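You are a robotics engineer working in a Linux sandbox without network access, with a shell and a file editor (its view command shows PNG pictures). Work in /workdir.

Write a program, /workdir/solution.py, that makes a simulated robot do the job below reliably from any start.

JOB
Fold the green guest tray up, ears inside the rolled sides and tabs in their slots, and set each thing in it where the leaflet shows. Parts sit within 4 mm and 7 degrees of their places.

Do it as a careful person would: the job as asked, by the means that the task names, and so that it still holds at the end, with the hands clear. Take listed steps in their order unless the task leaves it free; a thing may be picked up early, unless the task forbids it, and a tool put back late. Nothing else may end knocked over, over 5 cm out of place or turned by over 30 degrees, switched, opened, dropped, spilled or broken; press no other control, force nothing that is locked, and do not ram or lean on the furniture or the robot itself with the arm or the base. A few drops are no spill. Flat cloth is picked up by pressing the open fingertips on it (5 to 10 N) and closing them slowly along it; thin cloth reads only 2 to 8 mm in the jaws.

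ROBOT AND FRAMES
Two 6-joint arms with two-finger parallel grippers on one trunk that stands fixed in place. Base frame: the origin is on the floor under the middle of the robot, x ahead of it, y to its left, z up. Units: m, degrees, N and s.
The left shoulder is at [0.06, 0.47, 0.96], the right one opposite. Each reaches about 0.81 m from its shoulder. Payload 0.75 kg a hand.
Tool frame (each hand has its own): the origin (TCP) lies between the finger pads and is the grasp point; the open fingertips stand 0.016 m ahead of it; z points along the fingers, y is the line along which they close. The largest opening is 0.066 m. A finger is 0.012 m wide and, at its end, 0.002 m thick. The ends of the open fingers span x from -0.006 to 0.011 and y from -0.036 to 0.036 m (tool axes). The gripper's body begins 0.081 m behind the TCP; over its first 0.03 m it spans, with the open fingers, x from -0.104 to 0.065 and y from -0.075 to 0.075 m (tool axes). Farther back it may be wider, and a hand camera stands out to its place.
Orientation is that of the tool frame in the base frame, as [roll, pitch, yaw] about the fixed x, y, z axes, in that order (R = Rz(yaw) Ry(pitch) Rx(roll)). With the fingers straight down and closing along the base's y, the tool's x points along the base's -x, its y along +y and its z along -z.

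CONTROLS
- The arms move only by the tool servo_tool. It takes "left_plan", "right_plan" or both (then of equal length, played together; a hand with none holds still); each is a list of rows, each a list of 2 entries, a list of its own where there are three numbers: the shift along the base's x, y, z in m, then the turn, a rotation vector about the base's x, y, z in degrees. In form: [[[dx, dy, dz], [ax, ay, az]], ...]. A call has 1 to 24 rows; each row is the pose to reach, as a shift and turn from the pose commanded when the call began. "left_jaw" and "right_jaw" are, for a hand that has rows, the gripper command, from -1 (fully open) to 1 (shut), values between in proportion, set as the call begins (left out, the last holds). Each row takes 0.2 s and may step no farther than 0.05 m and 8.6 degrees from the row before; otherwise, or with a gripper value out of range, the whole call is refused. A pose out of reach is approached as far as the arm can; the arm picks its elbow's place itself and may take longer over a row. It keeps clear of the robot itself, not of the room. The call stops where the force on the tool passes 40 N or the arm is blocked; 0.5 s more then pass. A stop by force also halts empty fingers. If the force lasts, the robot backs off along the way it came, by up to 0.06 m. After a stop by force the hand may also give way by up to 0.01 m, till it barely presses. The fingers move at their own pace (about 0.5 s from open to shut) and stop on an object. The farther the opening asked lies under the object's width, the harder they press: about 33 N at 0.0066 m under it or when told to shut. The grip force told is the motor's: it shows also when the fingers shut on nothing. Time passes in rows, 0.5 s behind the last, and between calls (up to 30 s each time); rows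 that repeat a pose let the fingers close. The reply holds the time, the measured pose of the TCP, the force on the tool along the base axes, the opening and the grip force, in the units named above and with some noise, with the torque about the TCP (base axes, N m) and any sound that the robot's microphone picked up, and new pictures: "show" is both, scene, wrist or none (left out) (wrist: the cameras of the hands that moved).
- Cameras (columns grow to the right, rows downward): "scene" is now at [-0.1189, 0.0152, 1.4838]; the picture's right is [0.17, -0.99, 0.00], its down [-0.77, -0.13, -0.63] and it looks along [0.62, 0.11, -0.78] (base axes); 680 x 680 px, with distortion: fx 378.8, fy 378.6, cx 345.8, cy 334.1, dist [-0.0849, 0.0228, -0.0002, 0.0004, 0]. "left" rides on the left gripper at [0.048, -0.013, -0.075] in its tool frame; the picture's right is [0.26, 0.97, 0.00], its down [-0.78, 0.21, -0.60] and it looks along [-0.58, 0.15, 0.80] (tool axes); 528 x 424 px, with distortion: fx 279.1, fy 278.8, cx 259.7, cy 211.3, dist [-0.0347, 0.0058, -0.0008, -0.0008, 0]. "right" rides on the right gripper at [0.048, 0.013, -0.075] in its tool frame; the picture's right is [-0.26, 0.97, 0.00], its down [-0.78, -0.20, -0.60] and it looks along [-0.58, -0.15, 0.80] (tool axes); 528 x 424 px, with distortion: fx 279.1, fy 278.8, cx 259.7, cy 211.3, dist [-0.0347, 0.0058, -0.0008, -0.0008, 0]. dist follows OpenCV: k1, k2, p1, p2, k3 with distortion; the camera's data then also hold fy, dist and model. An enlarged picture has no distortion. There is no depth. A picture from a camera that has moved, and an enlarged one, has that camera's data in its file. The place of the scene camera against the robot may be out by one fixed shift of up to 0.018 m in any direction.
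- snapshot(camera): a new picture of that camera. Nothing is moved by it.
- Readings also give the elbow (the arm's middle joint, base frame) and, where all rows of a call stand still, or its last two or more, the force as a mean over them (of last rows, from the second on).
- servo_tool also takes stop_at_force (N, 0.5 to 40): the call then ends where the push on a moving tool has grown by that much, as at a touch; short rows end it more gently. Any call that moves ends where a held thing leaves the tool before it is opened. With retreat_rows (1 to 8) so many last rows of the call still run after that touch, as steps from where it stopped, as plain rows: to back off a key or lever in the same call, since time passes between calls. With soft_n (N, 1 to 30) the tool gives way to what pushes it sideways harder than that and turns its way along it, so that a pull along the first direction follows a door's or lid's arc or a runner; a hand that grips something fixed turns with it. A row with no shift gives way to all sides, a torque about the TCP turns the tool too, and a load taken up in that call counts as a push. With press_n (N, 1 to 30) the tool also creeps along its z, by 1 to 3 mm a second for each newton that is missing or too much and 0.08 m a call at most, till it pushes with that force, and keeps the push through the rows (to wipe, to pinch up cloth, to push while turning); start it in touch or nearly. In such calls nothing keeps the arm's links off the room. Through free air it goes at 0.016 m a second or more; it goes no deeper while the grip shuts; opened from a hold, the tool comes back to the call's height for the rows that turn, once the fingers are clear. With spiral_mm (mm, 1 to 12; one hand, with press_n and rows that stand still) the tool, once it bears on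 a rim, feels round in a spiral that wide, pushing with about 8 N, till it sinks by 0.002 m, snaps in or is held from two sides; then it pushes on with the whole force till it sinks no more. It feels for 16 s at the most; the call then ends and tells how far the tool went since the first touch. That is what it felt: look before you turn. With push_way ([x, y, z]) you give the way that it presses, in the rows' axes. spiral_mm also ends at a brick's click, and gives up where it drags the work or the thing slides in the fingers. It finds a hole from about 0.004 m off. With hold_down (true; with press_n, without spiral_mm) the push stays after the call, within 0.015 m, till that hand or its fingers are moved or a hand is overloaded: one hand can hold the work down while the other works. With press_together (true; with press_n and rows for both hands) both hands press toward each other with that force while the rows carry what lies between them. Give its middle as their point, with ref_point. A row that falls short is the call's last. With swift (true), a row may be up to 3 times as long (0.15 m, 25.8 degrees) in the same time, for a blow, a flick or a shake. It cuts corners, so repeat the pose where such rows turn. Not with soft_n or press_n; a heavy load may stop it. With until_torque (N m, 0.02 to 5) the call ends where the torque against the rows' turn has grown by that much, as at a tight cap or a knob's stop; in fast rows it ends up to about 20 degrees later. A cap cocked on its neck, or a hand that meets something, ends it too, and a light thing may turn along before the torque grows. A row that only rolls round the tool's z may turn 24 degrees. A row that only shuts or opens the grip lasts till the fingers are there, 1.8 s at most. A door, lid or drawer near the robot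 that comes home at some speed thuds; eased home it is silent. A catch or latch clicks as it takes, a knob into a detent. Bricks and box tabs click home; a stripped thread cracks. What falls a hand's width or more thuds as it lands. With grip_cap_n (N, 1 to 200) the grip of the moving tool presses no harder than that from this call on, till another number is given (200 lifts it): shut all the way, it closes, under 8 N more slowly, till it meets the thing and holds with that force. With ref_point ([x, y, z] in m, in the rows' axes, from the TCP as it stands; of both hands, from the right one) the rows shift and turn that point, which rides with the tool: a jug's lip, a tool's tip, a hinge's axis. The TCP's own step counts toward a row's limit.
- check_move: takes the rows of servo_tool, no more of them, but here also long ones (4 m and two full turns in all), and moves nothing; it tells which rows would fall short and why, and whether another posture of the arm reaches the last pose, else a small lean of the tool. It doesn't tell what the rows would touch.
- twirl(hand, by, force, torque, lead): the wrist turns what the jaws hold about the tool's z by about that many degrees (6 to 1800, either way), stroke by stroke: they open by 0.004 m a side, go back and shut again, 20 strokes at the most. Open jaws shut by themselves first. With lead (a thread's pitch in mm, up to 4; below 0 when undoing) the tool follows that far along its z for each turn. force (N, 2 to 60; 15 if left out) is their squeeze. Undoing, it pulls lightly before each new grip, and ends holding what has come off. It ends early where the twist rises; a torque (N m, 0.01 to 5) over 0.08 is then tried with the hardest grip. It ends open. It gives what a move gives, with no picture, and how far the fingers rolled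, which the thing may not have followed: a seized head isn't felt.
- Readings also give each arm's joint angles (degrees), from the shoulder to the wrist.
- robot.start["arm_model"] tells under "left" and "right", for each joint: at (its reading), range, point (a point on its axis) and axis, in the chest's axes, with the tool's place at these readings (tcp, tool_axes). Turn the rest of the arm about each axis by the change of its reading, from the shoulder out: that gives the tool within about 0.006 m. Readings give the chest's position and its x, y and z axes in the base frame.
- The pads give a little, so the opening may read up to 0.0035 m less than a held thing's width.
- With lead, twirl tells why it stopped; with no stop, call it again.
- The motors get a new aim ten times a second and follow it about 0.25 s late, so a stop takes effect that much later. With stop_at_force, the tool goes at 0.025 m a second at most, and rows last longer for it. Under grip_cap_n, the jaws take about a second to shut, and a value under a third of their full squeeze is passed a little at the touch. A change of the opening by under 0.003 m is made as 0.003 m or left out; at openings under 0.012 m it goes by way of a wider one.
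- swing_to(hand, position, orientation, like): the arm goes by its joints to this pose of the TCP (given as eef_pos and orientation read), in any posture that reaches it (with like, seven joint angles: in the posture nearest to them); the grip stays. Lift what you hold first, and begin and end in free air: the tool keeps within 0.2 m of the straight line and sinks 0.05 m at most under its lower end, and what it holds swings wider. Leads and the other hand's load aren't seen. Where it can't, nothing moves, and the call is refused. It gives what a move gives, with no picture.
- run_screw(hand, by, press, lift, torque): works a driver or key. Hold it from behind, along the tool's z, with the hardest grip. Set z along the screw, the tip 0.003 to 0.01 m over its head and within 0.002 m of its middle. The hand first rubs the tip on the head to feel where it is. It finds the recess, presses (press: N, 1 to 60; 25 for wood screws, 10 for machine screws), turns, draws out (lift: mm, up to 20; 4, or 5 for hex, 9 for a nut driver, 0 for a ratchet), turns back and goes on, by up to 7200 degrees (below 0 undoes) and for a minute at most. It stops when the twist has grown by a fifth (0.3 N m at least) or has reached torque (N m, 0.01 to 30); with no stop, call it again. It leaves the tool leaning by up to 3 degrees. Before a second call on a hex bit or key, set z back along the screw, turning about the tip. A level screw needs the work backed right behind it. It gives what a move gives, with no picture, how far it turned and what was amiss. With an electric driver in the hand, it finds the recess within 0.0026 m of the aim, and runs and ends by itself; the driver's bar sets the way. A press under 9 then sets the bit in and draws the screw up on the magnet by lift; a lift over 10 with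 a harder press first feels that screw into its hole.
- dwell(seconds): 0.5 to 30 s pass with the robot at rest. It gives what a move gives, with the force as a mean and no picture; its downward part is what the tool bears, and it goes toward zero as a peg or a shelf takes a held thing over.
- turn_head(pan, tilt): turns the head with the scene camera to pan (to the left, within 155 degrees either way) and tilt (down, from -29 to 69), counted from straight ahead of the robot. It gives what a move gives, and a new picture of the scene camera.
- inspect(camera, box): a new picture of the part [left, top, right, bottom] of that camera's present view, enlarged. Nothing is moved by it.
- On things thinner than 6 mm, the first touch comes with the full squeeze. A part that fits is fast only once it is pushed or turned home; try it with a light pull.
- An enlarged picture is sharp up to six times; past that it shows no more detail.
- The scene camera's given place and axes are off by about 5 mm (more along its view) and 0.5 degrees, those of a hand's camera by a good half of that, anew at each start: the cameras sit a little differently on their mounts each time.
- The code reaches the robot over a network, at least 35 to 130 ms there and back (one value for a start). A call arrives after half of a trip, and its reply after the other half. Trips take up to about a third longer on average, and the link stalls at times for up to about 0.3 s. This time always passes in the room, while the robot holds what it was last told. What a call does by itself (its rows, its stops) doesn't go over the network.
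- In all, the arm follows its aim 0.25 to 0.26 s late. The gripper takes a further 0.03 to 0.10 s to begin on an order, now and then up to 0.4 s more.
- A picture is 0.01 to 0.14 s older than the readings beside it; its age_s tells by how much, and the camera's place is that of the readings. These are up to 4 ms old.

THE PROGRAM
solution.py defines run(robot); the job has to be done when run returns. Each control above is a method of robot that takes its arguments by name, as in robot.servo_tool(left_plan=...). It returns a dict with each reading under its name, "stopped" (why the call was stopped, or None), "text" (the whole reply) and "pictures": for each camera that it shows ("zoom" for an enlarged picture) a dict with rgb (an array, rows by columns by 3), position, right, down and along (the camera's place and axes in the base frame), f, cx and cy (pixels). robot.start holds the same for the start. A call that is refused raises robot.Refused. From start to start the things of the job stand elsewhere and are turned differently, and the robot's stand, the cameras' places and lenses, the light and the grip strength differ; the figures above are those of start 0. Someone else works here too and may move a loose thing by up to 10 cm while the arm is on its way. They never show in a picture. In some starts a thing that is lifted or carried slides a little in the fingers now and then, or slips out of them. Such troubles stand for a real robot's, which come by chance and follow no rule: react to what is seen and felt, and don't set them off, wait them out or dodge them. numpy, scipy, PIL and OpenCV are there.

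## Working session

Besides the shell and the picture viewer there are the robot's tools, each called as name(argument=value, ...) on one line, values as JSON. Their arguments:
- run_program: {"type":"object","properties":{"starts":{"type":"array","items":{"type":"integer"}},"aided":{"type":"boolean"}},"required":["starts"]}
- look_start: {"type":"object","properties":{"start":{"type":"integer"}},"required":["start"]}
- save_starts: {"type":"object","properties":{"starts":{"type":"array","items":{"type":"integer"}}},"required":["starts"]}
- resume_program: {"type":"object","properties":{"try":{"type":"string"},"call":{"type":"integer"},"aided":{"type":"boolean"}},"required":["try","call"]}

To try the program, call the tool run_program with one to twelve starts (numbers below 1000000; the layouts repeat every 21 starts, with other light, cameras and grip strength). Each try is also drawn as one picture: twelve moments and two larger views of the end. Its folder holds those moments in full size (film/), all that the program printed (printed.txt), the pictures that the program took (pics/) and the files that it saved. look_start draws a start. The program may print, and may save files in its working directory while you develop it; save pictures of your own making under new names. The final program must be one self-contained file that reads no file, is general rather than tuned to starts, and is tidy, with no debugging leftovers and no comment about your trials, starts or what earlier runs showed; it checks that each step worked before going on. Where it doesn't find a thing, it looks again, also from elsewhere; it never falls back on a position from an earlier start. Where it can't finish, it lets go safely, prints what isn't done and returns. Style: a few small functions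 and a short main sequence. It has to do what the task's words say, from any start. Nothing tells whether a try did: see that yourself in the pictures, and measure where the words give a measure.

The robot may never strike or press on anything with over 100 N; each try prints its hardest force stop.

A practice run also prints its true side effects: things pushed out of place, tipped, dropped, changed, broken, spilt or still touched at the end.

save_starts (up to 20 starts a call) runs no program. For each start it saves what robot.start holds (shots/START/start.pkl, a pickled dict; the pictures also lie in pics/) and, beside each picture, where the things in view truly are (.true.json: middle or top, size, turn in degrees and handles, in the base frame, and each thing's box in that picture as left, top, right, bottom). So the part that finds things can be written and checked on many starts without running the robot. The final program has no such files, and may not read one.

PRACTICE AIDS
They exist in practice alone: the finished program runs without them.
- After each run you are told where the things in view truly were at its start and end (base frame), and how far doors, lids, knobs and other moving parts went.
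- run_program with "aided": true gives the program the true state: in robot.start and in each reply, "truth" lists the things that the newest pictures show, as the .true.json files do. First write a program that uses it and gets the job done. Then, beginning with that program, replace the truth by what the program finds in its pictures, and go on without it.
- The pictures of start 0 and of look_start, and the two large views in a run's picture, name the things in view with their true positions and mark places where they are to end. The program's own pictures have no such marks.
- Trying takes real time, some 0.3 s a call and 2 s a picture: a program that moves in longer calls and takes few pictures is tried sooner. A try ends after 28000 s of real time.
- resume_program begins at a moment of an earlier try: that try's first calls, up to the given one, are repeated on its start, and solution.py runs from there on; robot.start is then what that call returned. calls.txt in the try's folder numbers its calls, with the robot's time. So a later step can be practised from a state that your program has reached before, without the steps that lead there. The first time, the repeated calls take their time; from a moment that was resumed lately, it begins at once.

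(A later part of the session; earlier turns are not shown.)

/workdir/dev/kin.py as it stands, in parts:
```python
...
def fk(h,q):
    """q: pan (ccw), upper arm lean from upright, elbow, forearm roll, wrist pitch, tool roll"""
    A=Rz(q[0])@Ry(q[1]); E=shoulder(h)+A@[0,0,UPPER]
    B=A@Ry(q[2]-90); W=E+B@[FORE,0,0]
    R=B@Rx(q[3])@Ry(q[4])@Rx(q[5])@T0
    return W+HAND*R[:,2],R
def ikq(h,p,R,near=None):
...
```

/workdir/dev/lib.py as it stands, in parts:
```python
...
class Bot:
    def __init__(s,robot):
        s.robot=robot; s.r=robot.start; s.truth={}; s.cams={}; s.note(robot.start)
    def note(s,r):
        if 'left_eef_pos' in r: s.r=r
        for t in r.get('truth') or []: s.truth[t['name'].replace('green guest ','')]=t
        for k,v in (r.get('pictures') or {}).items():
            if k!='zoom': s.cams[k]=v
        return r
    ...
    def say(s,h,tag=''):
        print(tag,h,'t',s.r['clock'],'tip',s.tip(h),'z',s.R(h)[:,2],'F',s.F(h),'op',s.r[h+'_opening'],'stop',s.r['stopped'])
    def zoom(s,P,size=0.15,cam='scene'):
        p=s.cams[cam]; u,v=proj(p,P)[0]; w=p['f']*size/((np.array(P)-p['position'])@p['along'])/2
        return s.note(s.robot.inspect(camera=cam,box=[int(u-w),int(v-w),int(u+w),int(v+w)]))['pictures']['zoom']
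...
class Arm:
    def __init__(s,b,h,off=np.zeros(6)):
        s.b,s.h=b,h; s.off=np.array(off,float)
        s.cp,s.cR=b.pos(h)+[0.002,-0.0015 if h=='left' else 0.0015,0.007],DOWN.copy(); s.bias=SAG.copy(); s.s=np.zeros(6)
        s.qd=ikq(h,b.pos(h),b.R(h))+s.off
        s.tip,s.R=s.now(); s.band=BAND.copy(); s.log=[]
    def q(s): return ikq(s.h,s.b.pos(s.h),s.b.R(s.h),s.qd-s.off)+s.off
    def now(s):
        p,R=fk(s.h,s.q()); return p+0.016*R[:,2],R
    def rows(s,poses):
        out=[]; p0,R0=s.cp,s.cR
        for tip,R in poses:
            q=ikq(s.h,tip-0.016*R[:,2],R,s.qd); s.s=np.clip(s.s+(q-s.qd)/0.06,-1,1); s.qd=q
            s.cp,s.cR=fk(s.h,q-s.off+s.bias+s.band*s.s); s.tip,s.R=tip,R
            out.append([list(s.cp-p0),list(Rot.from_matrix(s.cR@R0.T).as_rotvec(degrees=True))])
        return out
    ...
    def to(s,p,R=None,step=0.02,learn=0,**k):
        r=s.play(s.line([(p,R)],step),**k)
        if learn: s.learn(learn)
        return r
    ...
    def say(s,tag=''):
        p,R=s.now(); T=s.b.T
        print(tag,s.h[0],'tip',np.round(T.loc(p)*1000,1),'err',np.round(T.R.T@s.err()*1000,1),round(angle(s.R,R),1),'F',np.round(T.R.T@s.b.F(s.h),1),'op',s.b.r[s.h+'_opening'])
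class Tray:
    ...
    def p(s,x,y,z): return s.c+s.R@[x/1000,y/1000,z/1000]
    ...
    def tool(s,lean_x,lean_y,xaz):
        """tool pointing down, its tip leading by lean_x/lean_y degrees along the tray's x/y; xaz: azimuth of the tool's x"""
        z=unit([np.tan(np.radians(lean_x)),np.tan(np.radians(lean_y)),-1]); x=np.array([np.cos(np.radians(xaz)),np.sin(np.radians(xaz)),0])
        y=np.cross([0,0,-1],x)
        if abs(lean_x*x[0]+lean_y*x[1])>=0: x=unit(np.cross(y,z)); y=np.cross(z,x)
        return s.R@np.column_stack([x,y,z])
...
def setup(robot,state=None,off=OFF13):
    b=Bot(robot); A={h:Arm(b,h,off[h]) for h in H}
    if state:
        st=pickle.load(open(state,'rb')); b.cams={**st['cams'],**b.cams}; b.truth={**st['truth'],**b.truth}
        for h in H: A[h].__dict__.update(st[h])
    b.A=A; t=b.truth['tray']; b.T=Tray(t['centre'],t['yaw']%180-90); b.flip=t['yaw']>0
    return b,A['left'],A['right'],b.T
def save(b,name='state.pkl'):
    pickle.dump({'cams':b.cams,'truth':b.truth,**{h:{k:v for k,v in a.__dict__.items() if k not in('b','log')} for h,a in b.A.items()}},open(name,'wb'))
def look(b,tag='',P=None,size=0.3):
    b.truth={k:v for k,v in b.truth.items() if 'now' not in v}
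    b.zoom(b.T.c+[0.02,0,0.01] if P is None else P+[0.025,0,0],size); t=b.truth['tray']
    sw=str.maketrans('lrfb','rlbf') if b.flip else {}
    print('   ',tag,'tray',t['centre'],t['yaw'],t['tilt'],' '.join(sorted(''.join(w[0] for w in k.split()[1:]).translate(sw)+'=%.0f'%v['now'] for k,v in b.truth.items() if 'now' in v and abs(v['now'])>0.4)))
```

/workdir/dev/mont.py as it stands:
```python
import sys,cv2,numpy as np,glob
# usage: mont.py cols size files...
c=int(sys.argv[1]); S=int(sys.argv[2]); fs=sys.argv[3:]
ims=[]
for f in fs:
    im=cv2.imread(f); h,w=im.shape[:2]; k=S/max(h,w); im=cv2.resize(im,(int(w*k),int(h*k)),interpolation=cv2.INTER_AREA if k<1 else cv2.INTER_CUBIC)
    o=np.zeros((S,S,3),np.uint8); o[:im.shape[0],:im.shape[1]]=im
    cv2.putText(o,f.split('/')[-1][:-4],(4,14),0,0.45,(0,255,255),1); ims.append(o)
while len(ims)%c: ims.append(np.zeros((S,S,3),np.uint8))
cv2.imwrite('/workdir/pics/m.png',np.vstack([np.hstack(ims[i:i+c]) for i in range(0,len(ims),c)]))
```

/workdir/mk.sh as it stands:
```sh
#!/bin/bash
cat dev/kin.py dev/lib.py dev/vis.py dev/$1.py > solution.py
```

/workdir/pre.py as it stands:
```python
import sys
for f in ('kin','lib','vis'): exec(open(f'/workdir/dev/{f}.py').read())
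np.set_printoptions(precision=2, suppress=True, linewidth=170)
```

run_program(starts=[13], aided=true)

```text
start 13: the program crashed; ended at 17 s after 12 calls; force stops 0; side effects: guest is still touched; picture: runs/008_start13/film.png
truly, at the start (base frame, m): green guest tray middle [0.446, 0.026, 0.741], turned 92.0 degrees; mouthwash middle [0.43, -0.191, 0.776], turned -98.0 degrees; hand lotion middle [0.634, 0.318, 0.776], turned -48.0 degrees; guest soap middle [0.378, 0.306, 0.751], turned -73.0 degrees; cotton pad box middle [0.346, -0.195, 0.752], turned -174.0 degrees; lip balm tin middle [0.456, 0.304, 0.75], turned -111.0 degrees; green guest tray left back ear middle [0.374, -0.104, 0.741], turned to 0.0 degrees (shut 90.0, open 0.0); green guest tray right back ear middle [0.366, 0.151, 0.741], turned to 0.0 degrees (shut 90.0, open 0.0); green guest tray left outer wall middle [0.45, -0.101, 0.741], turned to 0.0 degrees (shut 90.0, open 0.0); green guest tray right inner wall middle [0.44, 0.199, 0.741], turned to -0.0 degrees (shut 90.0, open 0.0); green guest tray left wall top middle [0.451, -0.124, 0.741], turned to -0.0 degrees (shut 90.0, open 0.0); green guest tray right wall top middle [0.441, 0.176, 0.741], turned to -0.0 degrees (shut 90.0, open 0.0); green guest tray back wall middle [0.369, 0.023, 0.741], turned to -0.0 degrees (shut 90.0, open 0.0); green guest tray left inner wall middle [0.451, -0.147, 0.741], turned to -0.0 degrees (shut 90.0, open 0.0); green guest tray right outer wall middle [0.442, 0.153, 0.741], turned to 0.0 degrees (shut 90.0, open 0.0); green guest tray right front ear middle [0.517, 0.156, 0.741], turned to 0.0 degrees (shut 90.0, open 0.0)
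truly, at the end (base frame, m): green guest tray middle [0.449, 0.029, 0.741], turned 92.0 degrees; mouthwash middle [0.43, -0.191, 0.776], turned -98.0 degrees; hand lotion middle [0.634, 0.318, 0.776], turned -48.0 degrees; guest soap middle [0.378, 0.306, 0.751], turned -73.0 degrees; cotton pad box middle [0.346, -0.195, 0.752], turned -174.0 degrees; lip balm tin middle [0.456, 0.304, 0.75], turned -111.0 degrees; green guest tray left outer wall middle [0.453, -0.098, 0.741], turned to 0.0 degrees (shut 90.0, open 0.0); green guest tray back wall middle [0.372, 0.027, 0.741], turned to 0.0 degrees (shut 90.0, open 0.0); green guest tray left wall top middle [0.454, -0.121, 0.741], turned to -0.0 degrees (shut 90.0, open 0.0); green guest tray front wall middle [0.526, 0.032, 0.741], turned to 0.1 degrees (shut 90.0, open 0.0); green guest tray left back ear middle [0.377, -0.1, 0.741], turned to 0.0 degrees (shut 90.0, open 0.0); green guest tray right back ear middle [0.37, 0.154, 0.741], turned to 0.0 degrees (shut 90.0, open 0.0); green guest tray left front ear middle [0.528, -0.096, 0.741], turned to 0.0 degrees (shut 90.0, open 0.0); green guest tray left inner wall middle [0.454, -0.144, 0.741], turned to -0.0 degrees (shut 90.0, open 0.0); green guest tray right outer wall middle [0.445, 0.156, 0.741], turned to 0.0 degrees (shut 90.0, open 0.0); green guest tray right wall top middle [0.444, 0.18, 0.741], turned to -0.0 degrees (shut 90.0, open 0.0)
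truly, parts that move: green guest tray left back ear turns from 90 (shut) to 0 (open) degrees: 0 at the start, 0 to 0 on the way, 0 at the end; green guest tray right back ear turns from 90 (shut) to 0 (open) degrees: 0 at the start, 0 to 0 on the way, 0 at the end; green guest tray left outer wall turns from 90 (shut) to 0 (open) degrees: 0 at the start, 0 to 0 on the way, 0 at the end; green guest tray right inner wall turns from 90 (shut) to 0 (open) degrees: -0 at the start, -0 to -0 on the way, -0 at the end; green guest tray left wall top turns from 90 (shut) to 0 (open) degrees: -0 at the start, -0 to -0 on the way, -0 at the end; green guest tray right wall top turns from 90 (shut) to 0 (open) degrees: -0 at the start, -0 to -0 on the way, -0 at the end; green guest tray back wall turns from 90 (shut) to 0 (open) degrees: -0 at the start, -0 to -0 on the way, 0 at the end; green guest tray left inner wall turns from 90 (shut) to 0 (open) degrees: -0 at the start, -0 to -0 on the way, -0 at the end
 r tip [ -0.4 -50.4   9.9] err [-0.4 -0.4 -0.1] 0.2 F [-3.7 -3.7  2.9] op 0.0
 r tip [ -0.6 -50.3   5.5] err [-0.6 -0.3  0.5] 0.3 F [-3.8 -3.8  2.5] op 0.0
 r tip [ -1.3 -50.7   2.3] err [-1.3 -0.7  0.3] 0.3 F [-5.8 -3.5  4.3] op 0.0
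 r tip [ -1.  -50.5   0.1] err [-1.  -0.5  0.1] 0.3 F [-6.  -4.9  3.5] op 0.0
 r tip [ -0.6 -49.9  -0.2] err [-0.6  0.1  2.8] 0.3 F [-8.1 -6.6  6.1] op 0.0
 r tip [  0.8 -48.6  -0.3] err [0.8 1.4 5.7] 0.4 F [-6.7 -4.9  6.3] op 0.0
 r tip [  2.  -47.5  -0.5] err [2.  2.5 9.5] 0.8 F [-9.4 -8.7 13.1] op 0.0
Traceback (most recent call last):
  File "solution.py", line 209, in run
    L.to(T.p(-110,50,60),T.tool(30,0,-90),jaw=1); L.to(T.p(-110,50,20),learn=1); L.to(T.p(-110,50,10),learn=1); L.say()
                                                                                 ~~~~^^^^^^^^^^^^^^^^^^^^^^^^^
  File "solution.py", line 128, in to
    r=s.play(s.line([(p,R)],step),**k)
  File "solution.py", line 123, in play
    k[s.h+'_plan']=s.rows(poses[i:i+24]); r=s.b.servo(**k)
                                            ~~~~~~~~~^^^^^
  File "solution.py", line 59, in servo
    def servo(s,**k): return s.note(s.robot.servo_tool(**k))
                                    ~~~~~~~~~~~~~~~~~~^^^^^
Refused: row 1 steps farther than a row can; nothing moved
```

```bash
cd /workdir && python3 dev/mont.py 2 600 runs/008_start13/film/11* runs/008_start13/film/09*; ls runs/008_start13 runs/008_start13/film; python3 - <<'E'
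exec(open('pre.py').read())
T=Tray([0.446,0.026],2)
for lx,ly,az in ((30,0,-90),(30,-10,-90),(30,0,90)):
  for z in (60,20):
    R=T.tool(lx,ly,az); print(ikq('left',T.p(-110,50,z)-0.016*R[:,2],R))
E
```

```text
runs/008_start13:
calls.txt
film
film.png
pics
printed.txt
solution.py

runs/008_start13/film:
00_0s.png
01_0s.png
02_6s.png
03_6s.png
04_6s.png
05_12s.png
06_12s.png
07_17s.png
08_17s.png
09_17s.png
10_17s.png
11_17s.png
[-67.48  42.98  88.07  41.03  45.5  171.99]
[-67.48  48.16  88.24  44.88  41.58 166.7 ]
[-65.7   39.16  95.94  47.04  33.13 162.09]
[-65.7   44.76  96.06  54.32  29.5  153.58]
[-67.48  42.98  88.07  41.03  45.5   -8.01]
[-67.48  48.16  88.24  44.88  41.58 -13.3 ]
```

View /workdir/pics/m.png

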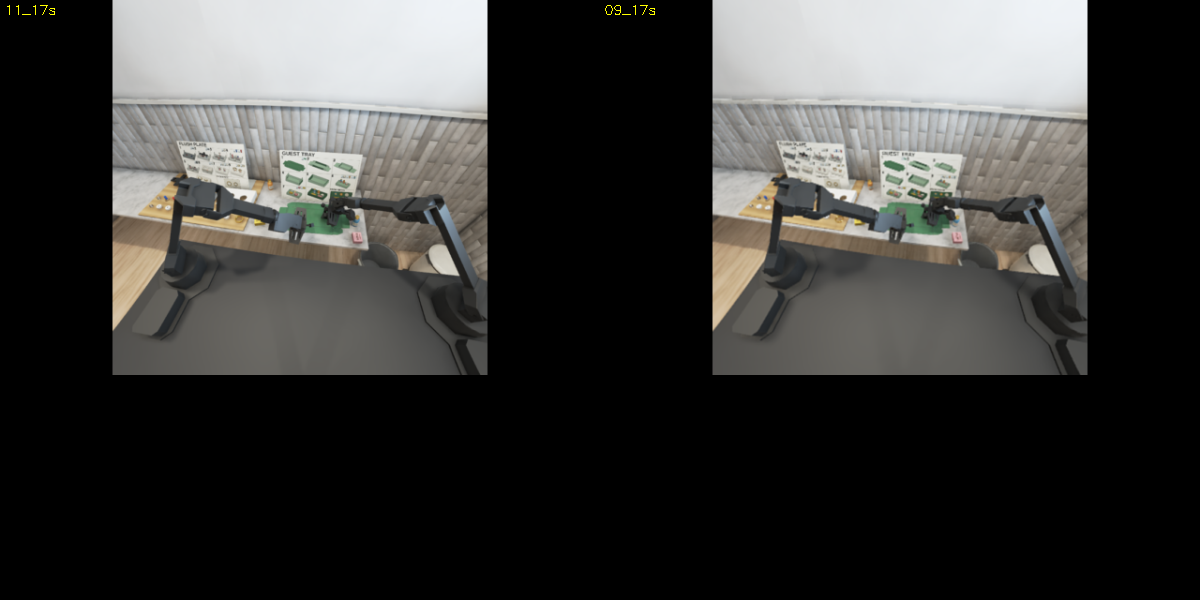

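```bash
cd /workdir && cat > dev/e5.py <<'E'
def run(robot):
    b,L,R,T=setup(robot)
    R.to(T.p(0,-50,60),T.tool(10,25,-90),jaw=1); R.to(T.p(0,-50,20),learn=1); R.to(T.p(0,-50,10),learn=1)
    for z in (3,0,-3,-10): R.to(T.p(0,-50,z)); R.say()
    L.to(T.p(-110,60,60),T.tool(30,0,90),jaw=1); L.to(T.p(-110,60,20),learn=1); L.to(T.p(-110,60,10),learn=1); L.say()
    for z in (2,0,-2,-4): L.to(T.p(-110,60,z)); L.say()
    look(b,'down')
    for x in (-102,-99,-96,-93): L.to(T.p(x,60,-4)); L.say()
    look(b,'edge',T.p(-90,50,0),0.15)
    for a in (0,5,10,15,20,30,40,50,60):
        r=37; L.to(T.p(-56-r*np.cos(np.radians(a)),60,r*np.sin(np.radians(a)))); L.say(a)
        if a in(10,20,40,60): look(b,a,T.p(-90,50,0),0.15)
    L.to(T.p(-120,60,40)); look(b,'free')
    save(b)
E
./mk.sh e5
```

```text
(no output)
```

run_program(starts=[13], aided=true)

```text
start 13: the program ran to its end; ended at 32 s after 35 calls; force stops 0; side effects: guest is still touched; picture: runs/009_start13/film.png
truly, at the start (base frame, m): green guest tray middle [0.446, 0.026, 0.741], turned 92.0 degrees; mouthwash middle [0.43, -0.191, 0.776], turned -98.0 degrees; hand lotion middle [0.634, 0.318, 0.776], turned -48.0 degrees; guest soap middle [0.378, 0.306, 0.751], turned -73.0 degrees; cotton pad box middle [0.346, -0.195, 0.752], turned -174.0 degrees; lip balm tin middle [0.456, 0.304, 0.75], turned -111.0 degrees; green guest tray left back ear middle [0.374, -0.104, 0.741], turned to 0.0 degrees (shut 90.0, open 0.0); green guest tray right back ear middle [0.366, 0.151, 0.741], turned to 0.0 degrees (shut 90.0, open 0.0); green guest tray left outer wall middle [0.45, -0.101, 0.741], turned to 0.0 degrees (shut 90.0, open 0.0); green guest tray right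 inner wall middle [0.44, 0.199, 0.741], turned to -0.0 degrees (shut 90.0, open 0.0); green guest tray left wall top middle [0.451, -0.124, 0.741], turned to -0.0 degrees (shut 90.0, open 0.0); green guest tray right wall top middle [0.441, 0.176, 0.741], turned to -0.0 degrees (shut 90.0, open 0.0); green guest tray back wall middle [0.369, 0.023, 0.741], turned to -0.0 degrees (shut 90.0, open 0.0); green guest tray left inner wall middle [0.451, -0.147, 0.741], turned to -0.0 degrees (shut 90.0, open 0.0); green guest tray right outer wall middle [0.442, 0.153, 0.741], turned to 0.0 degrees (shut 90.0, open 0.0); green guest tray right front ear middle [0.517, 0.156, 0.741], turned to 0.0 degrees (shut 90.0, open 0.0)
truly, at the end (base frame, m): green guest tray middle [0.45, 0.031, 0.741], turned 91.0 degrees; mouthwash middle [0.43, -0.191, 0.776], turned -98.0 degrees; hand lotion middle [0.634, 0.318, 0.776], turned -48.0 degrees; guest soap middle [0.378, 0.306, 0.751], turned -73.0 degrees; cotton pad box middle [0.346, -0.195, 0.752], turned -174.0 degrees; lip balm tin middle [0.456, 0.304, 0.75], turned -111.0 degrees; green guest tray left outer wall middle [0.453, -0.096, 0.741], turned to 0.0 degrees (shut 90.0, open 0.0); green guest tray back wall middle [0.373, 0.029, 0.741], turned to 0.0 degrees (shut 90.0, open 0.0); green guest tray front wall middle [0.527, 0.032, 0.741], turned to 0.1 degrees (shut 90.0, open 0.0); green guest tray left wall top middle [0.454, -0.12, 0.741], turned to -0.0 degrees (shut 90.0, open 0.0); green guest tray right back ear middle [0.372, 0.156, 0.741], turned to -0.0 degrees (shut 90.0, open 0.0); green guest tray left back ear middle [0.378, -0.099, 0.741], turned to 0.0 degrees (shut 90.0, open 0.0); green guest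 tray left front ear middle [0.529, -0.095, 0.741], turned to 0.0 degrees (shut 90.0, open 0.0); green guest tray left inner wall middle [0.454, -0.143, 0.741], turned to -0.0 degrees (shut 90.0, open 0.0); green guest tray right outer wall middle [0.447, 0.157, 0.741], turned to 0.0 degrees (shut 90.0, open 0.0); green guest tray right wall top middle [0.447, 0.181, 0.741], turned to -0.0 degrees (shut 90.0, open 0.0)
truly, parts that move: green guest tray left back ear turns from 90 (shut) to 0 (open) degrees: 0 at the start, 0 to 0 on the way, 0 at the end; green guest tray right back ear turns from 90 (shut) to 0 (open) degrees: 0 at the start, 0 to 0 on the way, -0 at the end; green guest tray left outer wall turns from 90 (shut) to 0 (open) degrees: 0 at the start, 0 to 0 on the way, 0 at the end; green guest tray right inner wall turns from 90 (shut) to 0 (open) degrees: -0 at the start, -0 to -0 on the way, -0 at the end; green guest tray left wall top turns from 90 (shut) to 0 (open) degrees: -0 at the start, -0 to -0 on the way, -0 at the end; green guest tray right wall top turns from 90 (shut) to 0 (open) degrees: -0 at the start, -0 to -0 on the way, -0 at the end; green guest tray back wall turns from 90 (shut) to 0 (open) degrees: -0 at the start, -0 to 0.1 on the way, 0 at the end; green guest tray left inner wall turns from 90 (shut) to 0 (open) degrees: -0 at the start, -0 to -0 on the way, -0 at the end
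 r tip [  1.3 -48.5   5.8] err [1.3 1.5 2.8] 0.5 F [-4.6 -4.3  2.5] op 0.0
 r tip [  2.6 -49.2   4.2] err [2.6 0.8 4.2] 0.8 F [-5.  -2.9  4.2] op 0.0
 r tip [  3.  -48.8   2.8] err [3.  1.2 5.8] 0.8 F [-6.9 -6.2  6.3] op 0.0
 r tip [  5.1 -46.1   2.3] err [ 5.1  3.9 12.3] 1.4 F [-9.4 -9.3 13.8] op 0.0
 l tip [-110.3   57.9   10.9] err [-0.3 -2.1  0.9] 0.4 F [-2.3  5.5  2.9] op 0.0
 l tip [-109.9   58.8    2.6] err [ 0.1 -1.2  0.6] 0.6 F [-2.1  2.9  3.2] op 0.0
 l tip [-109.8   58.3    1.9] err [ 0.2 -1.7  1.9] 0.6 F [-0.8  3.2  3.5] op 0.0
 l tip [-109.6   58.3    0.9] err [ 0.4 -1.7  2.9] 0.7 F [-3.1  5.2  7.7] op 0.0
 l tip [-109.5   58.2    0.8] err [ 0.5 -1.8  4.8] 0.7 F [-5.4  8.9 12.1] op 0.0
    down tray [0.449, 0.03, 0.741] 92.0 0 
 l tip [-108.8   57.5    0.7] err [-6.8 -2.5  4.7] 0.6 F [-10.4  12.4  17.1] op 0.0
 l tip [-107.3   55.6    0.6] err [-8.3 -4.4  4.6] 0.8 F [-11.3  11.9  17.3] op 0.0
 l tip [-105.4   54.2    0.5] err [-9.4 -5.8  4.5] 1.1 F [-10.5  11.9  13.9] op 0.0
 l tip [-104.1   53.4    0.9] err [-11.1  -6.6   4.9] 1.1 F [-11.6  10.   16.9] op 0.0
    edge tray [0.449, 0.03, 0.741] 92.0 0 
0 l tip [-96.6  59.2   1.1] err [-3.6 -0.8  1.1] 0.2 F [-1.2 -0.7 -2.1] op 0.0
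5 l tip [-96.3  59.7   1.1] err [-3.4 -0.3 -2.1] 0.1 F [ 1.5 -6.7 -6.4] op 0.0
10 l tip [-92.4  62.1   4.8] err [ 0.1  2.1 -1.6] 0.4 F [ 2.6 -6.4 -6.2] op 0.0
    10 tray [0.45, 0.03, 0.741] 91.0 0 
15 l tip [-91.6  63.7   7.3] err [ 0.1  3.7 -2.3] 0.4 F [ 1.2 -2.5 -5.6] op 0.0
20 l tip [-90.3  63.3  11. ] err [ 0.4  3.3 -1.6] 0.4 F [ 1.1 -3.  -4.5] op 0.0
    20 tray [0.45, 0.03, 0.741] 91.0 0 
30 l tip [-87.2  62.2  16.6] err [ 0.9  2.2 -1.9] 0.3 F [-0.4  0.7 -5.3] op 0.0
40 l tip [-84.2  61.9  22.5] err [ 0.2  1.9 -1.3] 0.4 F [-1.3 -0.1 -5.4] op 0.0
    40 tray [0.45, 0.03, 0.741] 91.0 0 
50 l tip [-79.1  63.   27.1] err [ 0.7  3.  -1.3] 0.5 F [ 0.   0.6 -6.1] op 0.0
60 l tip [-73.8  63.6  29.6] err [ 0.7  3.6 -2.4] 0.4 F [ 0.1  0.4 -5.1] op 0.0
    60 tray [0.45, 0.03, 0.741] 91.0 0 
    free tray [0.45, 0.031, 0.741] 91.0 0
```

```bash
cd /workdir && python3 dev/mont.py 3 480 $(ls runs/009_start13/pics/*zoom.png | head -3)
```

```text
(no output)
```

View /workdir/pics/m.png

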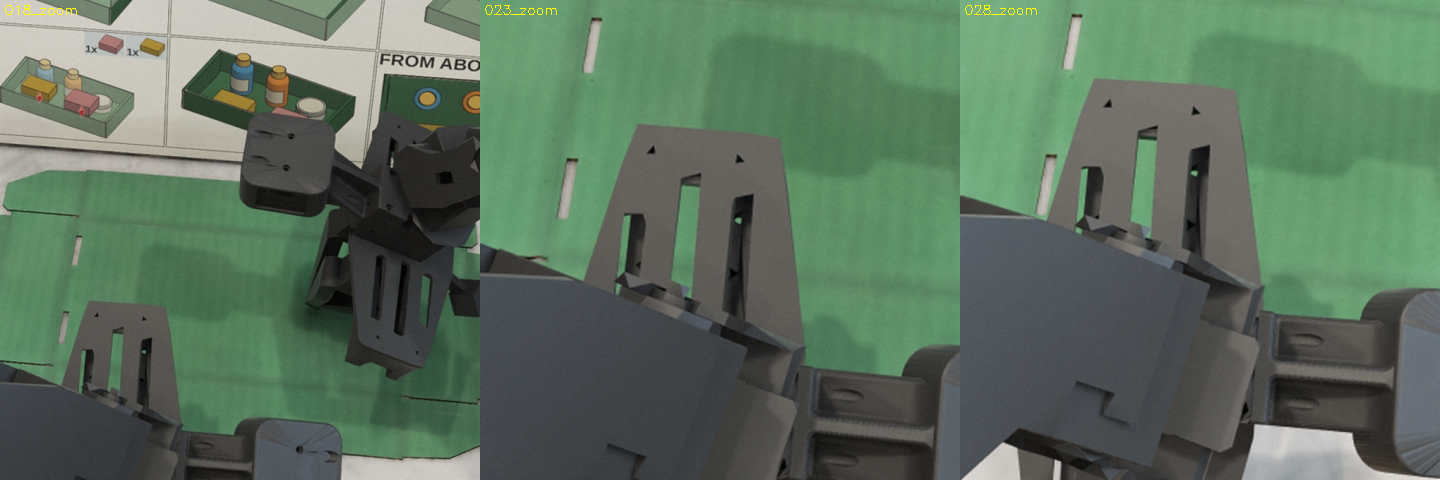

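```bash
cd /workdir && python3 - <<'E'
s=open('dev/lib.py').read()
s=s.replace("s.b,s.h=b,h; s.off=np.array(off,float)","s.b,s.h=b,h; s.off=np.array(off,float); s.pt=np.array([0,0,0.016])")
s=s.replace("p,R=fk(s.h,s.q()); return p+0.016*R[:,2],R","p,R=fk(s.h,s.q()); return p+R@s.pt,R\n    def use(s,pt):\n        pt=np.array(pt)/1000; s.tip=s.tip+s.R@(pt-s.pt); s.pt=pt")
s=s.replace("q=ikq(s.h,tip-0.016*R[:,2],R,s.qd); s.s","q=ikq(s.h,tip-R@s.pt,R,s.qd); s.s")
s=s.replace("""def look(b,tag='',P=None,size=0.3):
    b.truth={k:v for k,v in b.truth.items() if 'now' not in v}
    b.zoom(b.T.c+[0.02,0,0.01] if P is None else P+[0.025,0,0],size); t=b.truth['tray']""","""def look(b,tag='',P=None,size=0.4,cam=None):
    b.truth={k:v for k,v in b.truth.items() if 'now' not in v}
    if cam: b.note(b.robot.snapshot(camera=cam))
    else: b.zoom(b.T.c+[0.02,0,0.01] if P is None else P+[0.025,0,0],size)
    t=b.truth['tray']""")
s+='''def retray(b):
    t=b.truth['tray']; b.T.__init__(t['centre'],t['yaw']%180-90)
'''
open('dev/lib.py','w').write(s)
E
cat > dev/e6.py <<'E'
def run(robot):
    b,L,R,T=setup(robot)
    R.to(T.p(-20,-50,60),T.tool(10,25,-90),jaw=1); R.to(T.p(-20,-50,20),learn=1); R.to(T.p(-20,-50,10),learn=1);R.to(T.p(-20,-50,6),learn=1)
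    for z in (3,0,-3,-8): R.to(T.p(-20,-50,z))
    R.say(); look(b); retray(b)
    L.use([0,-34,16])
    L.to(T.p(-140,60,50),T.tool(50,0,90),jaw=-1); L.to(T.p(-125,60,20),learn=1); L.to(T.p(-115,60,10),learn=1); L.say()
    for x,z in ((-111,6),(-108,3),(-105,1),(-103,0),(-101,-1),(-99,-1),(-97,-1),(-95,-1),(-93,-1),(-91,-1),(-89,-1)):
        L.to(T.p(x,60,z),learn=1 if z>2 else 0); L.say()
        if x in(-103,-97,-89): look(b,x,cam='left')
    for a in (3,6,10,15,20,30,40,50,60):
        r=34; L.to(T.p(-56-r*np.cos(np.radians(a)),60,r*np.sin(np.radians(a)))); L.say(a)
        if a in(6,10,20,40,60): look(b,a,cam='left')
    L.to(T.p(-120,60,40)); look(b,'free',cam='left')
    save(b)
E
./mk.sh e6
```

```text
(no output)
```

run_program(starts=[13], aided=true)

```text
start 13: the program ran to its end; ended at 36 s after 42 calls; force stops 0; side effects: guest is still touched; picture: runs/010_start13/film.png
truly, at the start (base frame, m): green guest tray middle [0.446, 0.026, 0.741], turned 92.0 degrees; mouthwash middle [0.43, -0.191, 0.776], turned -98.0 degrees; hand lotion middle [0.634, 0.318, 0.776], turned -48.0 degrees; guest soap middle [0.378, 0.306, 0.751], turned -73.0 degrees; cotton pad box middle [0.346, -0.195, 0.752], turned -174.0 degrees; lip balm tin middle [0.456, 0.304, 0.75], turned -111.0 degrees; green guest tray left back ear middle [0.374, -0.104, 0.741], turned to 0.0 degrees (shut 90.0, open 0.0); green guest tray right back ear middle [0.366, 0.151, 0.741], turned to 0.0 degrees (shut 90.0, open 0.0); green guest tray left outer wall middle [0.45, -0.101, 0.741], turned to 0.0 degrees (shut 90.0, open 0.0); green guest tray right inner wall middle [0.44, 0.199, 0.741], turned to -0.0 degrees (shut 90.0, open 0.0);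 green guest tray left wall top middle [0.451, -0.124, 0.741], turned to -0.0 degrees (shut 90.0, open 0.0); green guest tray right wall top middle [0.441, 0.176, 0.741], turned to -0.0 degrees (shut 90.0, open 0.0); green guest tray back wall middle [0.369, 0.023, 0.741], turned to -0.0 degrees (shut 90.0, open 0.0); green guest tray left inner wall middle [0.451, -0.147, 0.741], turned to -0.0 degrees (shut 90.0, open 0.0); green guest tray right outer wall middle [0.442, 0.153, 0.741], turned to 0.0 degrees (shut 90.0, open 0.0); green guest tray right front ear middle [0.517, 0.156, 0.741], turned to 0.0 degrees (shut 90.0, open 0.0)
truly, at the end (base frame, m): green guest tray middle [0.454, 0.03, 0.741], turned 89.0 degrees; mouthwash middle [0.43, -0.191, 0.776], turned -98.0 degrees; hand lotion middle [0.634, 0.318, 0.776], turned -48.0 degrees; guest soap middle [0.378, 0.306, 0.751], turned -73.0 degrees; cotton pad box middle [0.346, -0.195, 0.752], turned -174.0 degrees; lip balm tin middle [0.456, 0.304, 0.75], turned -111.0 degrees; green guest tray left outer wall middle [0.453, -0.097, 0.741], turned to 0.1 degrees (shut 90.0, open 0.0); green guest tray back wall middle [0.377, 0.03, 0.741], turned to 0.1 degrees (shut 90.0, open 0.0); green guest tray left back ear middle [0.377, -0.097, 0.741], turned to 0.0 degrees (shut 90.0, open 0.0); green guest tray left wall top middle [0.453, -0.121, 0.741], turned to -0.0 degrees (shut 90.0, open 0.0); green guest tray right back ear middle [0.38, 0.158, 0.741], turned to 0.0 degrees (shut 90.0, open 0.0); green guest tray front wall middle [0.531, 0.029, 0.741], turned to 0.1 degrees (shut 90.0, open 0.0); green guest tray left inner wall middle [0.452, -0.144, 0.741], turned to -0.0 degrees (shut 90.0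, open 0.0); green guest tray left front ear middle [0.528, -0.099, 0.741], turned to 0.0 degrees (shut 90.0, open 0.0); green guest tray right outer wall middle [0.456, 0.157, 0.741], turned to 0.0 degrees (shut 90.0, open 0.0); green guest tray right wall top middle [0.456, 0.18, 0.741], turned to -0.0 degrees (shut 90.0, open 0.0)
truly, parts that move: green guest tray left back ear turns from 90 (shut) to 0 (open) degrees: 0 at the start, 0 to 0 on the way, 0 at the end; green guest tray right back ear turns from 90 (shut) to 0 (open) degrees: 0 at the start, 0 to 0 on the way, 0 at the end; green guest tray left outer wall turns from 90 (shut) to 0 (open) degrees: 0 at the start, 0 to 0.1 on the way, 0.1 at the end; green guest tray right inner wall turns from 90 (shut) to 0 (open) degrees: -0 at the start, -0 to -0 on the way, -0 at the end; green guest tray left wall top turns from 90 (shut) to 0 (open) degrees: -0 at the start, -0 to -0 on the way, -0 at the end; green guest tray right wall top turns from 90 (shut) to 0 (open) degrees: -0 at the start, -0 to -0 on the way, -0 at the end; green guest tray back wall turns from 90 (shut) to 0 (open) degrees: -0 at the start, -0 to 0.1 on the way, 0.1 at the end; green guest tray left inner wall turns from 90 (shut) to 0 (open) degrees: -0 at the start, -0 to -0 on the way, -0 at the end
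 r tip [-16.5 -47.4   2.4] err [ 3.5  2.6 10.4] 0.9 F [-9.2 -9.6 14.4] op 0.0
     tray [0.448, 0.029, 0.741] 92.0 0 
 l tip [-115.1   60.5    9.8] err [-0.1  0.5 -0.2] 0.2 F [-2.5  4.7  3.3] op 0.0659
 l tip [-111.2   60.2    6.8] err [-0.2  0.2  0.8] 0.2 F [-1.7  6.2  3.9] op 0.0659
 l tip [-108.8   59.2    2.7] err [-0.8 -0.8 -0.3] 0.1 F [-2.3  5.7  3.5] op 0.0659
 l tip [-107.    58.7    1.3] err [-2.  -1.3  0.3] 0.5 F [-4.5  7.   6. ] op 0.0659
 l tip [-106.    57.8    1.3] err [-3.  -2.2  1.3] 0.8 F [-5.6  7.4  8.1] op 0.0656
    -103 tray [0.449, 0.03, 0.741] 92.0 0 
 l tip [-105.2   57.1    1.2] err [-4.2 -2.9  2.2] 0.8 F [-6.8  7.1  9.3] op 0.0656
 l tip [-103.8   55.6    1.1] err [-4.8 -4.4  2.1] 0.9 F [-5.1  6.2  6. ] op 0.0656
 l tip [-103.2   55.3    1.1] err [-6.2 -4.7  2.1] 1.1 F [-7.3  7.2  9.6] op 0.0653
    -97 tray [0.449, 0.03, 0.741] 92.0 0 
 l tip [-102.    54.9    1. ] err [-7.  -5.1  2. ] 1.3 F [-6.9  6.5 10.6] op 0.0653
 l tip [-100.5   53.9    1.2] err [-7.5 -6.1  2.2] 1.4 F [-9.4  7.  10.2] op 0.0656
 l tip [-94.7  54.6   1. ] err [-3.7 -5.4  2. ] 0.9 F [-4.7  6.1  6.5] op 0.0656
 l tip [-93.5  55.1   1.3] err [-4.5 -4.9  2.3] 1.0 F [-5.6  5.5  7.7] op 0.0656
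    -89 tray [0.454, 0.029, 0.741] 90.0 0 
3 l tip [-92.7  58.8   1.4] err [-2.8 -1.2 -0.4] 0.7 F [ 2.1 -6.4 -5.6] op 0.0659
6 l tip [-92.7  60.5   1.5] err [-2.9  0.5 -2. ] 0.5 F [ 1.2 -5.  -6.8] op 0.0659
    6 tray [0.454, 0.029, 0.741] 89.0 0 
10 l tip [-89.4  62.3   3.8] err [ 0.1  2.3 -2.1] 0.4 F [ 1.2 -5.8 -6.2] op 0.0659
    10 tray [0.454, 0.029, 0.741] 89.0 0 
15 l tip [-87.7  62.6   6.5] err [ 1.1  2.6 -2.3] 0.3 F [ 3.7 -7.2 -5.8] op 0.0659
20 l tip [-86.7  62.9   8.9] err [ 1.2  2.9 -2.8] 0.4 F [ 2.  -6.5 -5.8] op 0.0659
    20 tray [0.454, 0.029, 0.741] 89.0 0 
30 l tip [-84.2  63.3  15. ] err [ 1.3  3.3 -2. ] 0.5 F [ 0.   0.7 -5.6] op 0.0659
40 l tip [-81.1  62.3  19.9] err [ 1.   2.3 -1.9] 0.5 F [-0.3 -0.2 -5.3] op 0.0659
    40 tray [0.454, 0.03, 0.741] 89.0 0 
50 l tip [-76.3  61.3  24.4] err [ 1.6  1.3 -1.7] 0.1 F [-0.  -2.9 -4.8] op 0.0659
60 l tip [-72.1  62.1  27.6] err [ 0.9  2.1 -1.9] 0.2 F [-0.9  0.3 -5. ] op 0.0659
    60 tray [0.454, 0.03, 0.741] 89.0 0 
    free tray [0.454, 0.03, 0.741] 89.0 0
```

```bash
cd /workdir && python3 dev/mont.py 3 528 $(ls runs/010_start13/pics/*left.png | grep -v 000_ | head -6) && python3 -c "
import cv2,numpy as np
m=cv2.imread('pics/m.png'); cv2.imwrite('pics/m.png',np.vstack([m[:424],m[528:952]]))"
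```

```text
(no output)
```

View /workdir/pics/m.png

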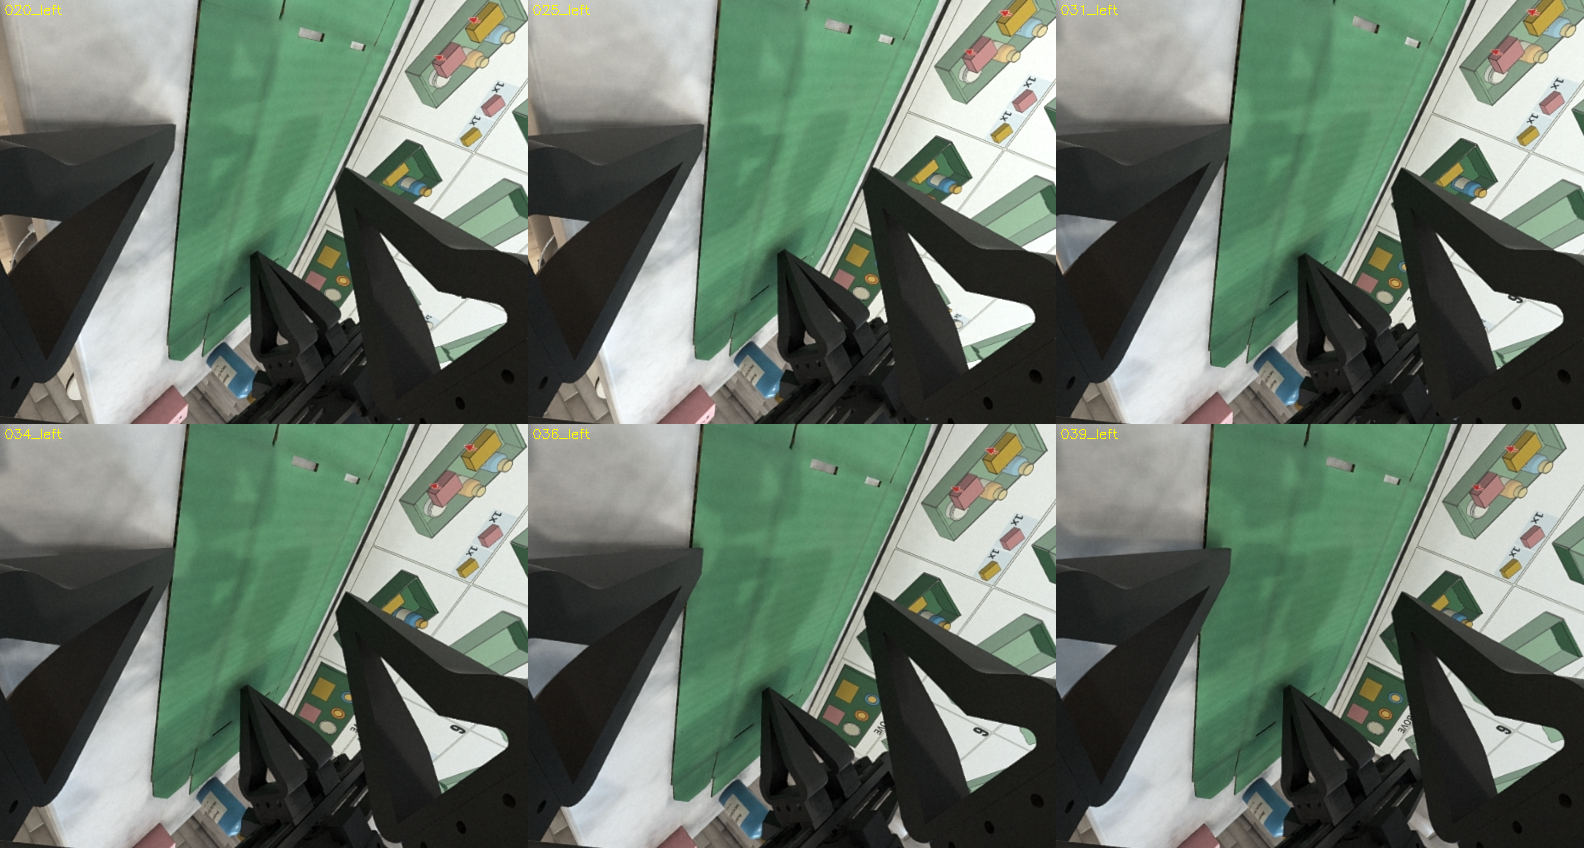

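```bash
cd /workdir && cat > dev/e6.py <<'E'
def run(robot):
    b,L,R,T=setup(robot); y=10
    R.to(T.p(-5,-5,60),T.tool(5,35,-90),jaw=1); R.to(T.p(-5,-5,20),learn=1); R.to(T.p(-5,-5,10),learn=1);R.to(T.p(-5,-5,6),learn=1)
    for z in (3,0,-3,-8): R.to(T.p(-5,-5,z))
    R.say(); look(b); retray(b)
    L.use([0,-34,16])
    L.to(T.p(-140,y,50),T.tool(50,0,90),jaw=-1); L.to(T.p(-122,y,20),learn=1); L.to(T.p(-112,y,10),learn=1); L.say()
    for x,z in ((-108,6),(-105,3),(-102,1.5),(-100,0.5),(-98,0.5),(-96,0.5),(-94,0.5),(-92,0.5),(-90,0.5)):
        L.to(T.p(x,y,z),learn=1 if z>2 else 0); L.say()
    look(b,x,cam='left')
    for a in (3,6,10,15,20,30,40,50,60):
        r=34; L.to(T.p(-56-r*np.cos(np.radians(a)),y,r*np.sin(np.radians(a)))); L.say(a)
        if a in(6,15,30,60): look(b,a,cam='left')
    L.to(T.p(-120,y,40)); look(b,'free',cam='left')
    save(b)
E
./mk.sh e6; cat > hm.sh <<'E'
#!/bin/bash
# hm.sh run pattern [cols] [size]
python3 - "$@" <<'P'
import sys,glob,cv2,numpy as np
d=glob.glob(f'/workdir/runs/{sys.argv[1]}*')[0]; pat=sys.argv[2]
fs=sorted(f for p in pat.split(',') for f in glob.glob(f'{d}/pics/*{p}*.png') if '/000_' not in f)
c=int(sys.argv[3]) if len(sys.argv)>3 else 3; S=int(sys.argv[4]) if len(sys.argv)>4 else 420
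if len(sys.argv)>5: fs=eval('fs['+sys.argv[5]+']')
ims=[cv2.imread(f) for f in fs]; Hh=max(int(i.shape[0]*S/i.shape[1]) for i in ims); out=[]
for f,im in zip(fs,ims):
    im=cv2.resize(im,(S,int(im.shape[0]*S/im.shape[1])),interpolation=cv2.INTER_AREA); o=np.zeros((Hh,S,3),np.uint8); o[:im.shape[0]]=im
    cv2.putText(o,f.split('/')[-1][:-4],(4,14),0,0.45,(0,255,255),1); out.append(o)
while len(out)%c: out.append(np.zeros((Hh,S,3),np.uint8))
cv2.imwrite('/workdir/pics/m.png',np.vstack([np.hstack(out[i:i+c]) for i in range(0,len(out),c)])); print(len(fs))
P
E
chmod +x hm.sh
```

```text
(no output)
```

run_program(starts=[13], aided=true)

```text
start 13: the program ran to its end; ended at 34 s after 37 calls; force stops 0; side effects: guest is still touched; picture: runs/011_start13/film.png
truly, at the start (base frame, m): green guest tray middle [0.446, 0.026, 0.741], turned 92.0 degrees; mouthwash middle [0.43, -0.191, 0.776], turned -98.0 degrees; hand lotion middle [0.634, 0.318, 0.776], turned -48.0 degrees; guest soap middle [0.378, 0.306, 0.751], turned -73.0 degrees; cotton pad box middle [0.346, -0.195, 0.752], turned -174.0 degrees; lip balm tin middle [0.456, 0.304, 0.75], turned -111.0 degrees; green guest tray left back ear middle [0.374, -0.104, 0.741], turned to 0.0 degrees (shut 90.0, open 0.0); green guest tray right back ear middle [0.366, 0.151, 0.741], turned to 0.0 degrees (shut 90.0, open 0.0); green guest tray left outer wall middle [0.45, -0.101, 0.741], turned to 0.0 degrees (shut 90.0, open 0.0); green guest tray right inner wall middle [0.44, 0.199, 0.741], turned to -0.0 degrees (shut 90.0, open 0.0); green guest tray left wall top middle [0.451, -0.124, 0.741], turned to -0.0 degrees (shut 90.0, open 0.0); green guest tray right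 wall top middle [0.441, 0.176, 0.741], turned to -0.0 degrees (shut 90.0, open 0.0); green guest tray back wall middle [0.369, 0.023, 0.741], turned to -0.0 degrees (shut 90.0, open 0.0); green guest tray left inner wall middle [0.451, -0.147, 0.741], turned to -0.0 degrees (shut 90.0, open 0.0); green guest tray right outer wall middle [0.442, 0.153, 0.741], turned to 0.0 degrees (shut 90.0, open 0.0); green guest tray right front ear middle [0.517, 0.156, 0.741], turned to 0.0 degrees (shut 90.0, open 0.0)
truly, at the end (base frame, m): green guest tray middle [0.449, 0.029, 0.741], turned 92.0 degrees; mouthwash middle [0.43, -0.191, 0.776], turned -98.0 degrees; hand lotion middle [0.634, 0.318, 0.776], turned -48.0 degrees; guest soap middle [0.378, 0.306, 0.751], turned -73.0 degrees; cotton pad box middle [0.346, -0.195, 0.752], turned -174.0 degrees; lip balm tin middle [0.456, 0.304, 0.75], turned -111.0 degrees; green guest tray back wall middle [0.372, 0.027, 0.741], turned to 0.0 degrees (shut 90.0, open 0.0); green guest tray front wall middle [0.526, 0.031, 0.741], turned to 0.1 degrees (shut 90.0, open 0.0); green guest tray left outer wall middle [0.452, -0.098, 0.741], turned to 0.0 degrees (shut 90.0, open 0.0); green guest tray left back ear middle [0.377, -0.1, 0.741], turned to 0.0 degrees (shut 90.0, open 0.0); green guest tray left wall top middle [0.453, -0.121, 0.741], turned to 0.0 degrees (shut 90.0, open 0.0); green guest tray right back ear middle [0.37, 0.154, 0.741], turned to 0.0 degrees (shut 90.0, open 0.0); green guest tray right outer wall middle [0.445, 0.156, 0.741], turned to 0.0 degrees (shut 90.0, open 0.0); green guest tray left front ear middle [0.528, -0.096, 0.741], turned to 0.0 degrees (shut 90.0, open 0.0); green guest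 tray left inner wall middle [0.454, -0.144, 0.741], turned to -0.0 degrees (shut 90.0, open 0.0); green guest tray right front ear middle [0.521, 0.158, 0.741], turned to 0.0 degrees (shut 90.0, open 0.0)
truly, parts that move: green guest tray left back ear turns from 90 (shut) to 0 (open) degrees: 0 at the start, 0 to 0 on the way, 0 at the end; green guest tray right back ear turns from 90 (shut) to 0 (open) degrees: 0 at the start, 0 to 0 on the way, 0 at the end; green guest tray left outer wall turns from 90 (shut) to 0 (open) degrees: 0 at the start, 0 to 0.1 on the way, 0 at the end; green guest tray right inner wall turns from 90 (shut) to 0 (open) degrees: -0 at the start, -0 to -0 on the way, -0 at the end; green guest tray left wall top turns from 90 (shut) to 0 (open) degrees: -0 at the start, -0 to -0 on the way, 0 at the end; green guest tray right wall top turns from 90 (shut) to 0 (open) degrees: -0 at the start, -0 to -0 on the way, -0 at the end; green guest tray back wall turns from 90 (shut) to 0 (open) degrees: -0 at the start, -0 to 0.1 on the way, 0 at the end; green guest tray left inner wall turns from 90 (shut) to 0 (open) degrees: -0 at the start, -0 to -0 on the way, -0 at the end
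 r tip [-1.8 -3.8  3.7] err [ 3.2  1.2 11.7] 0.6 F [-10.1 -10.1  16.2] op 0.0
     tray [0.447, 0.028, 0.741] 92.0 0 
 l tip [-111.8   11.5    9.4] err [ 0.2  1.5 -0.6] 0.2 F [-1.2  6.2  2. ] op 0.0659
 l tip [-109.1    9.5    6.4] err [-1.1 -0.5  0.4] 0.3 F [-2.   6.4  5.2] op 0.0659
 l tip [-104.8    9.     3.7] err [ 0.2 -1.   0.7] 0.3 F [-2.7  7.1  3.3] op 0.0659
 l tip [-100.7    8.3    2. ] err [ 1.3 -1.7  0.5] 0.6 F [-0.5  0.9  1.9] op 0.0659
 l tip [-100.5    8.2    1.8] err [-0.5 -1.8  1.3] 0.6 F [-3.1  4.8  4.8] op 0.0659
 l tip [-100.4    8.2    1.6] err [-2.4 -1.8  1.1] 0.6 F [-4.4  6.5  5.2] op 0.0659
 l tip [-100.3    7.     1.7] err [-4.3 -3.   1.2] 1.0 F [-4.3  6.1  5.3] op 0.0659
 l tip [-100.1    6.3    1.4] err [-6.1 -3.7  0.9] 1.1 F [-4.1  6.5  4.9] op 0.0659
 l tip [-99.9   5.    1.6] err [-7.9 -5.   1.1] 1.2 F [-5.4  6.6  6. ] op 0.0659
 l tip [-99.7   3.6   1.7] err [-9.7 -6.4  1.2] 1.4 F [-5.8  7.2  7.3] op 0.0659
    -90 tray [0.448, 0.029, 0.741] 92.0 0 
3 l tip [-99.3   2.9   2. ] err [-9.4 -7.1  0.2] 1.4 F [-1.6 -3.7 -4.1] op 0.0659
6 l tip [-99.2   5.6   2.3] err [-9.4 -4.4 -1.2] 1.1 F [-1.7 -3.5 -2.8] op 0.0659
    6 tray [0.448, 0.029, 0.741] 92.0 0 
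10 l tip [-97.7   7.2   3.6] err [-8.2 -2.8 -2.3] 0.9 F [-0.  -9.6 -4.9] op 0.0659
15 l tip [-88.5  13.    5. ] err [ 0.3  3.  -3.8] 0.3 F [ 3.2 -8.4 -5.9] op 0.0659
    15 tray [0.449, 0.029, 0.741] 92.0 0 
20 l tip [-87.4  13.    8.3] err [ 0.6  3.  -3.3] 0.3 F [ 2.5 -8.7 -6.9] op 0.0659
30 l tip [-85.5  14.3  13. ] err [-0.   4.3 -4. ] 0.6 F [-0.5 -1.5 -5.1] op 0.0659
    30 tray [0.449, 0.029, 0.741] 92.0 0 
40 l tip [-82.   13.6  18.1] err [ 0.   3.6 -3.8] 0.3 F [-0.  -0.3 -4.2] op 0.0659
50 l tip [-77.3  12.7  22.6] err [ 0.5  2.7 -3.4] 0.2 F [-0.2  0.1 -4.5] op 0.0659
60 l tip [-73.2  11.   25.9] err [-0.2  1.  -3.5] 0.3 F [-0.5 -2.9 -5.8] op 0.0659
    60 tray [0.449, 0.029, 0.741] 92.0 0 
    free tray [0.449, 0.029, 0.741] 92.0 0
```

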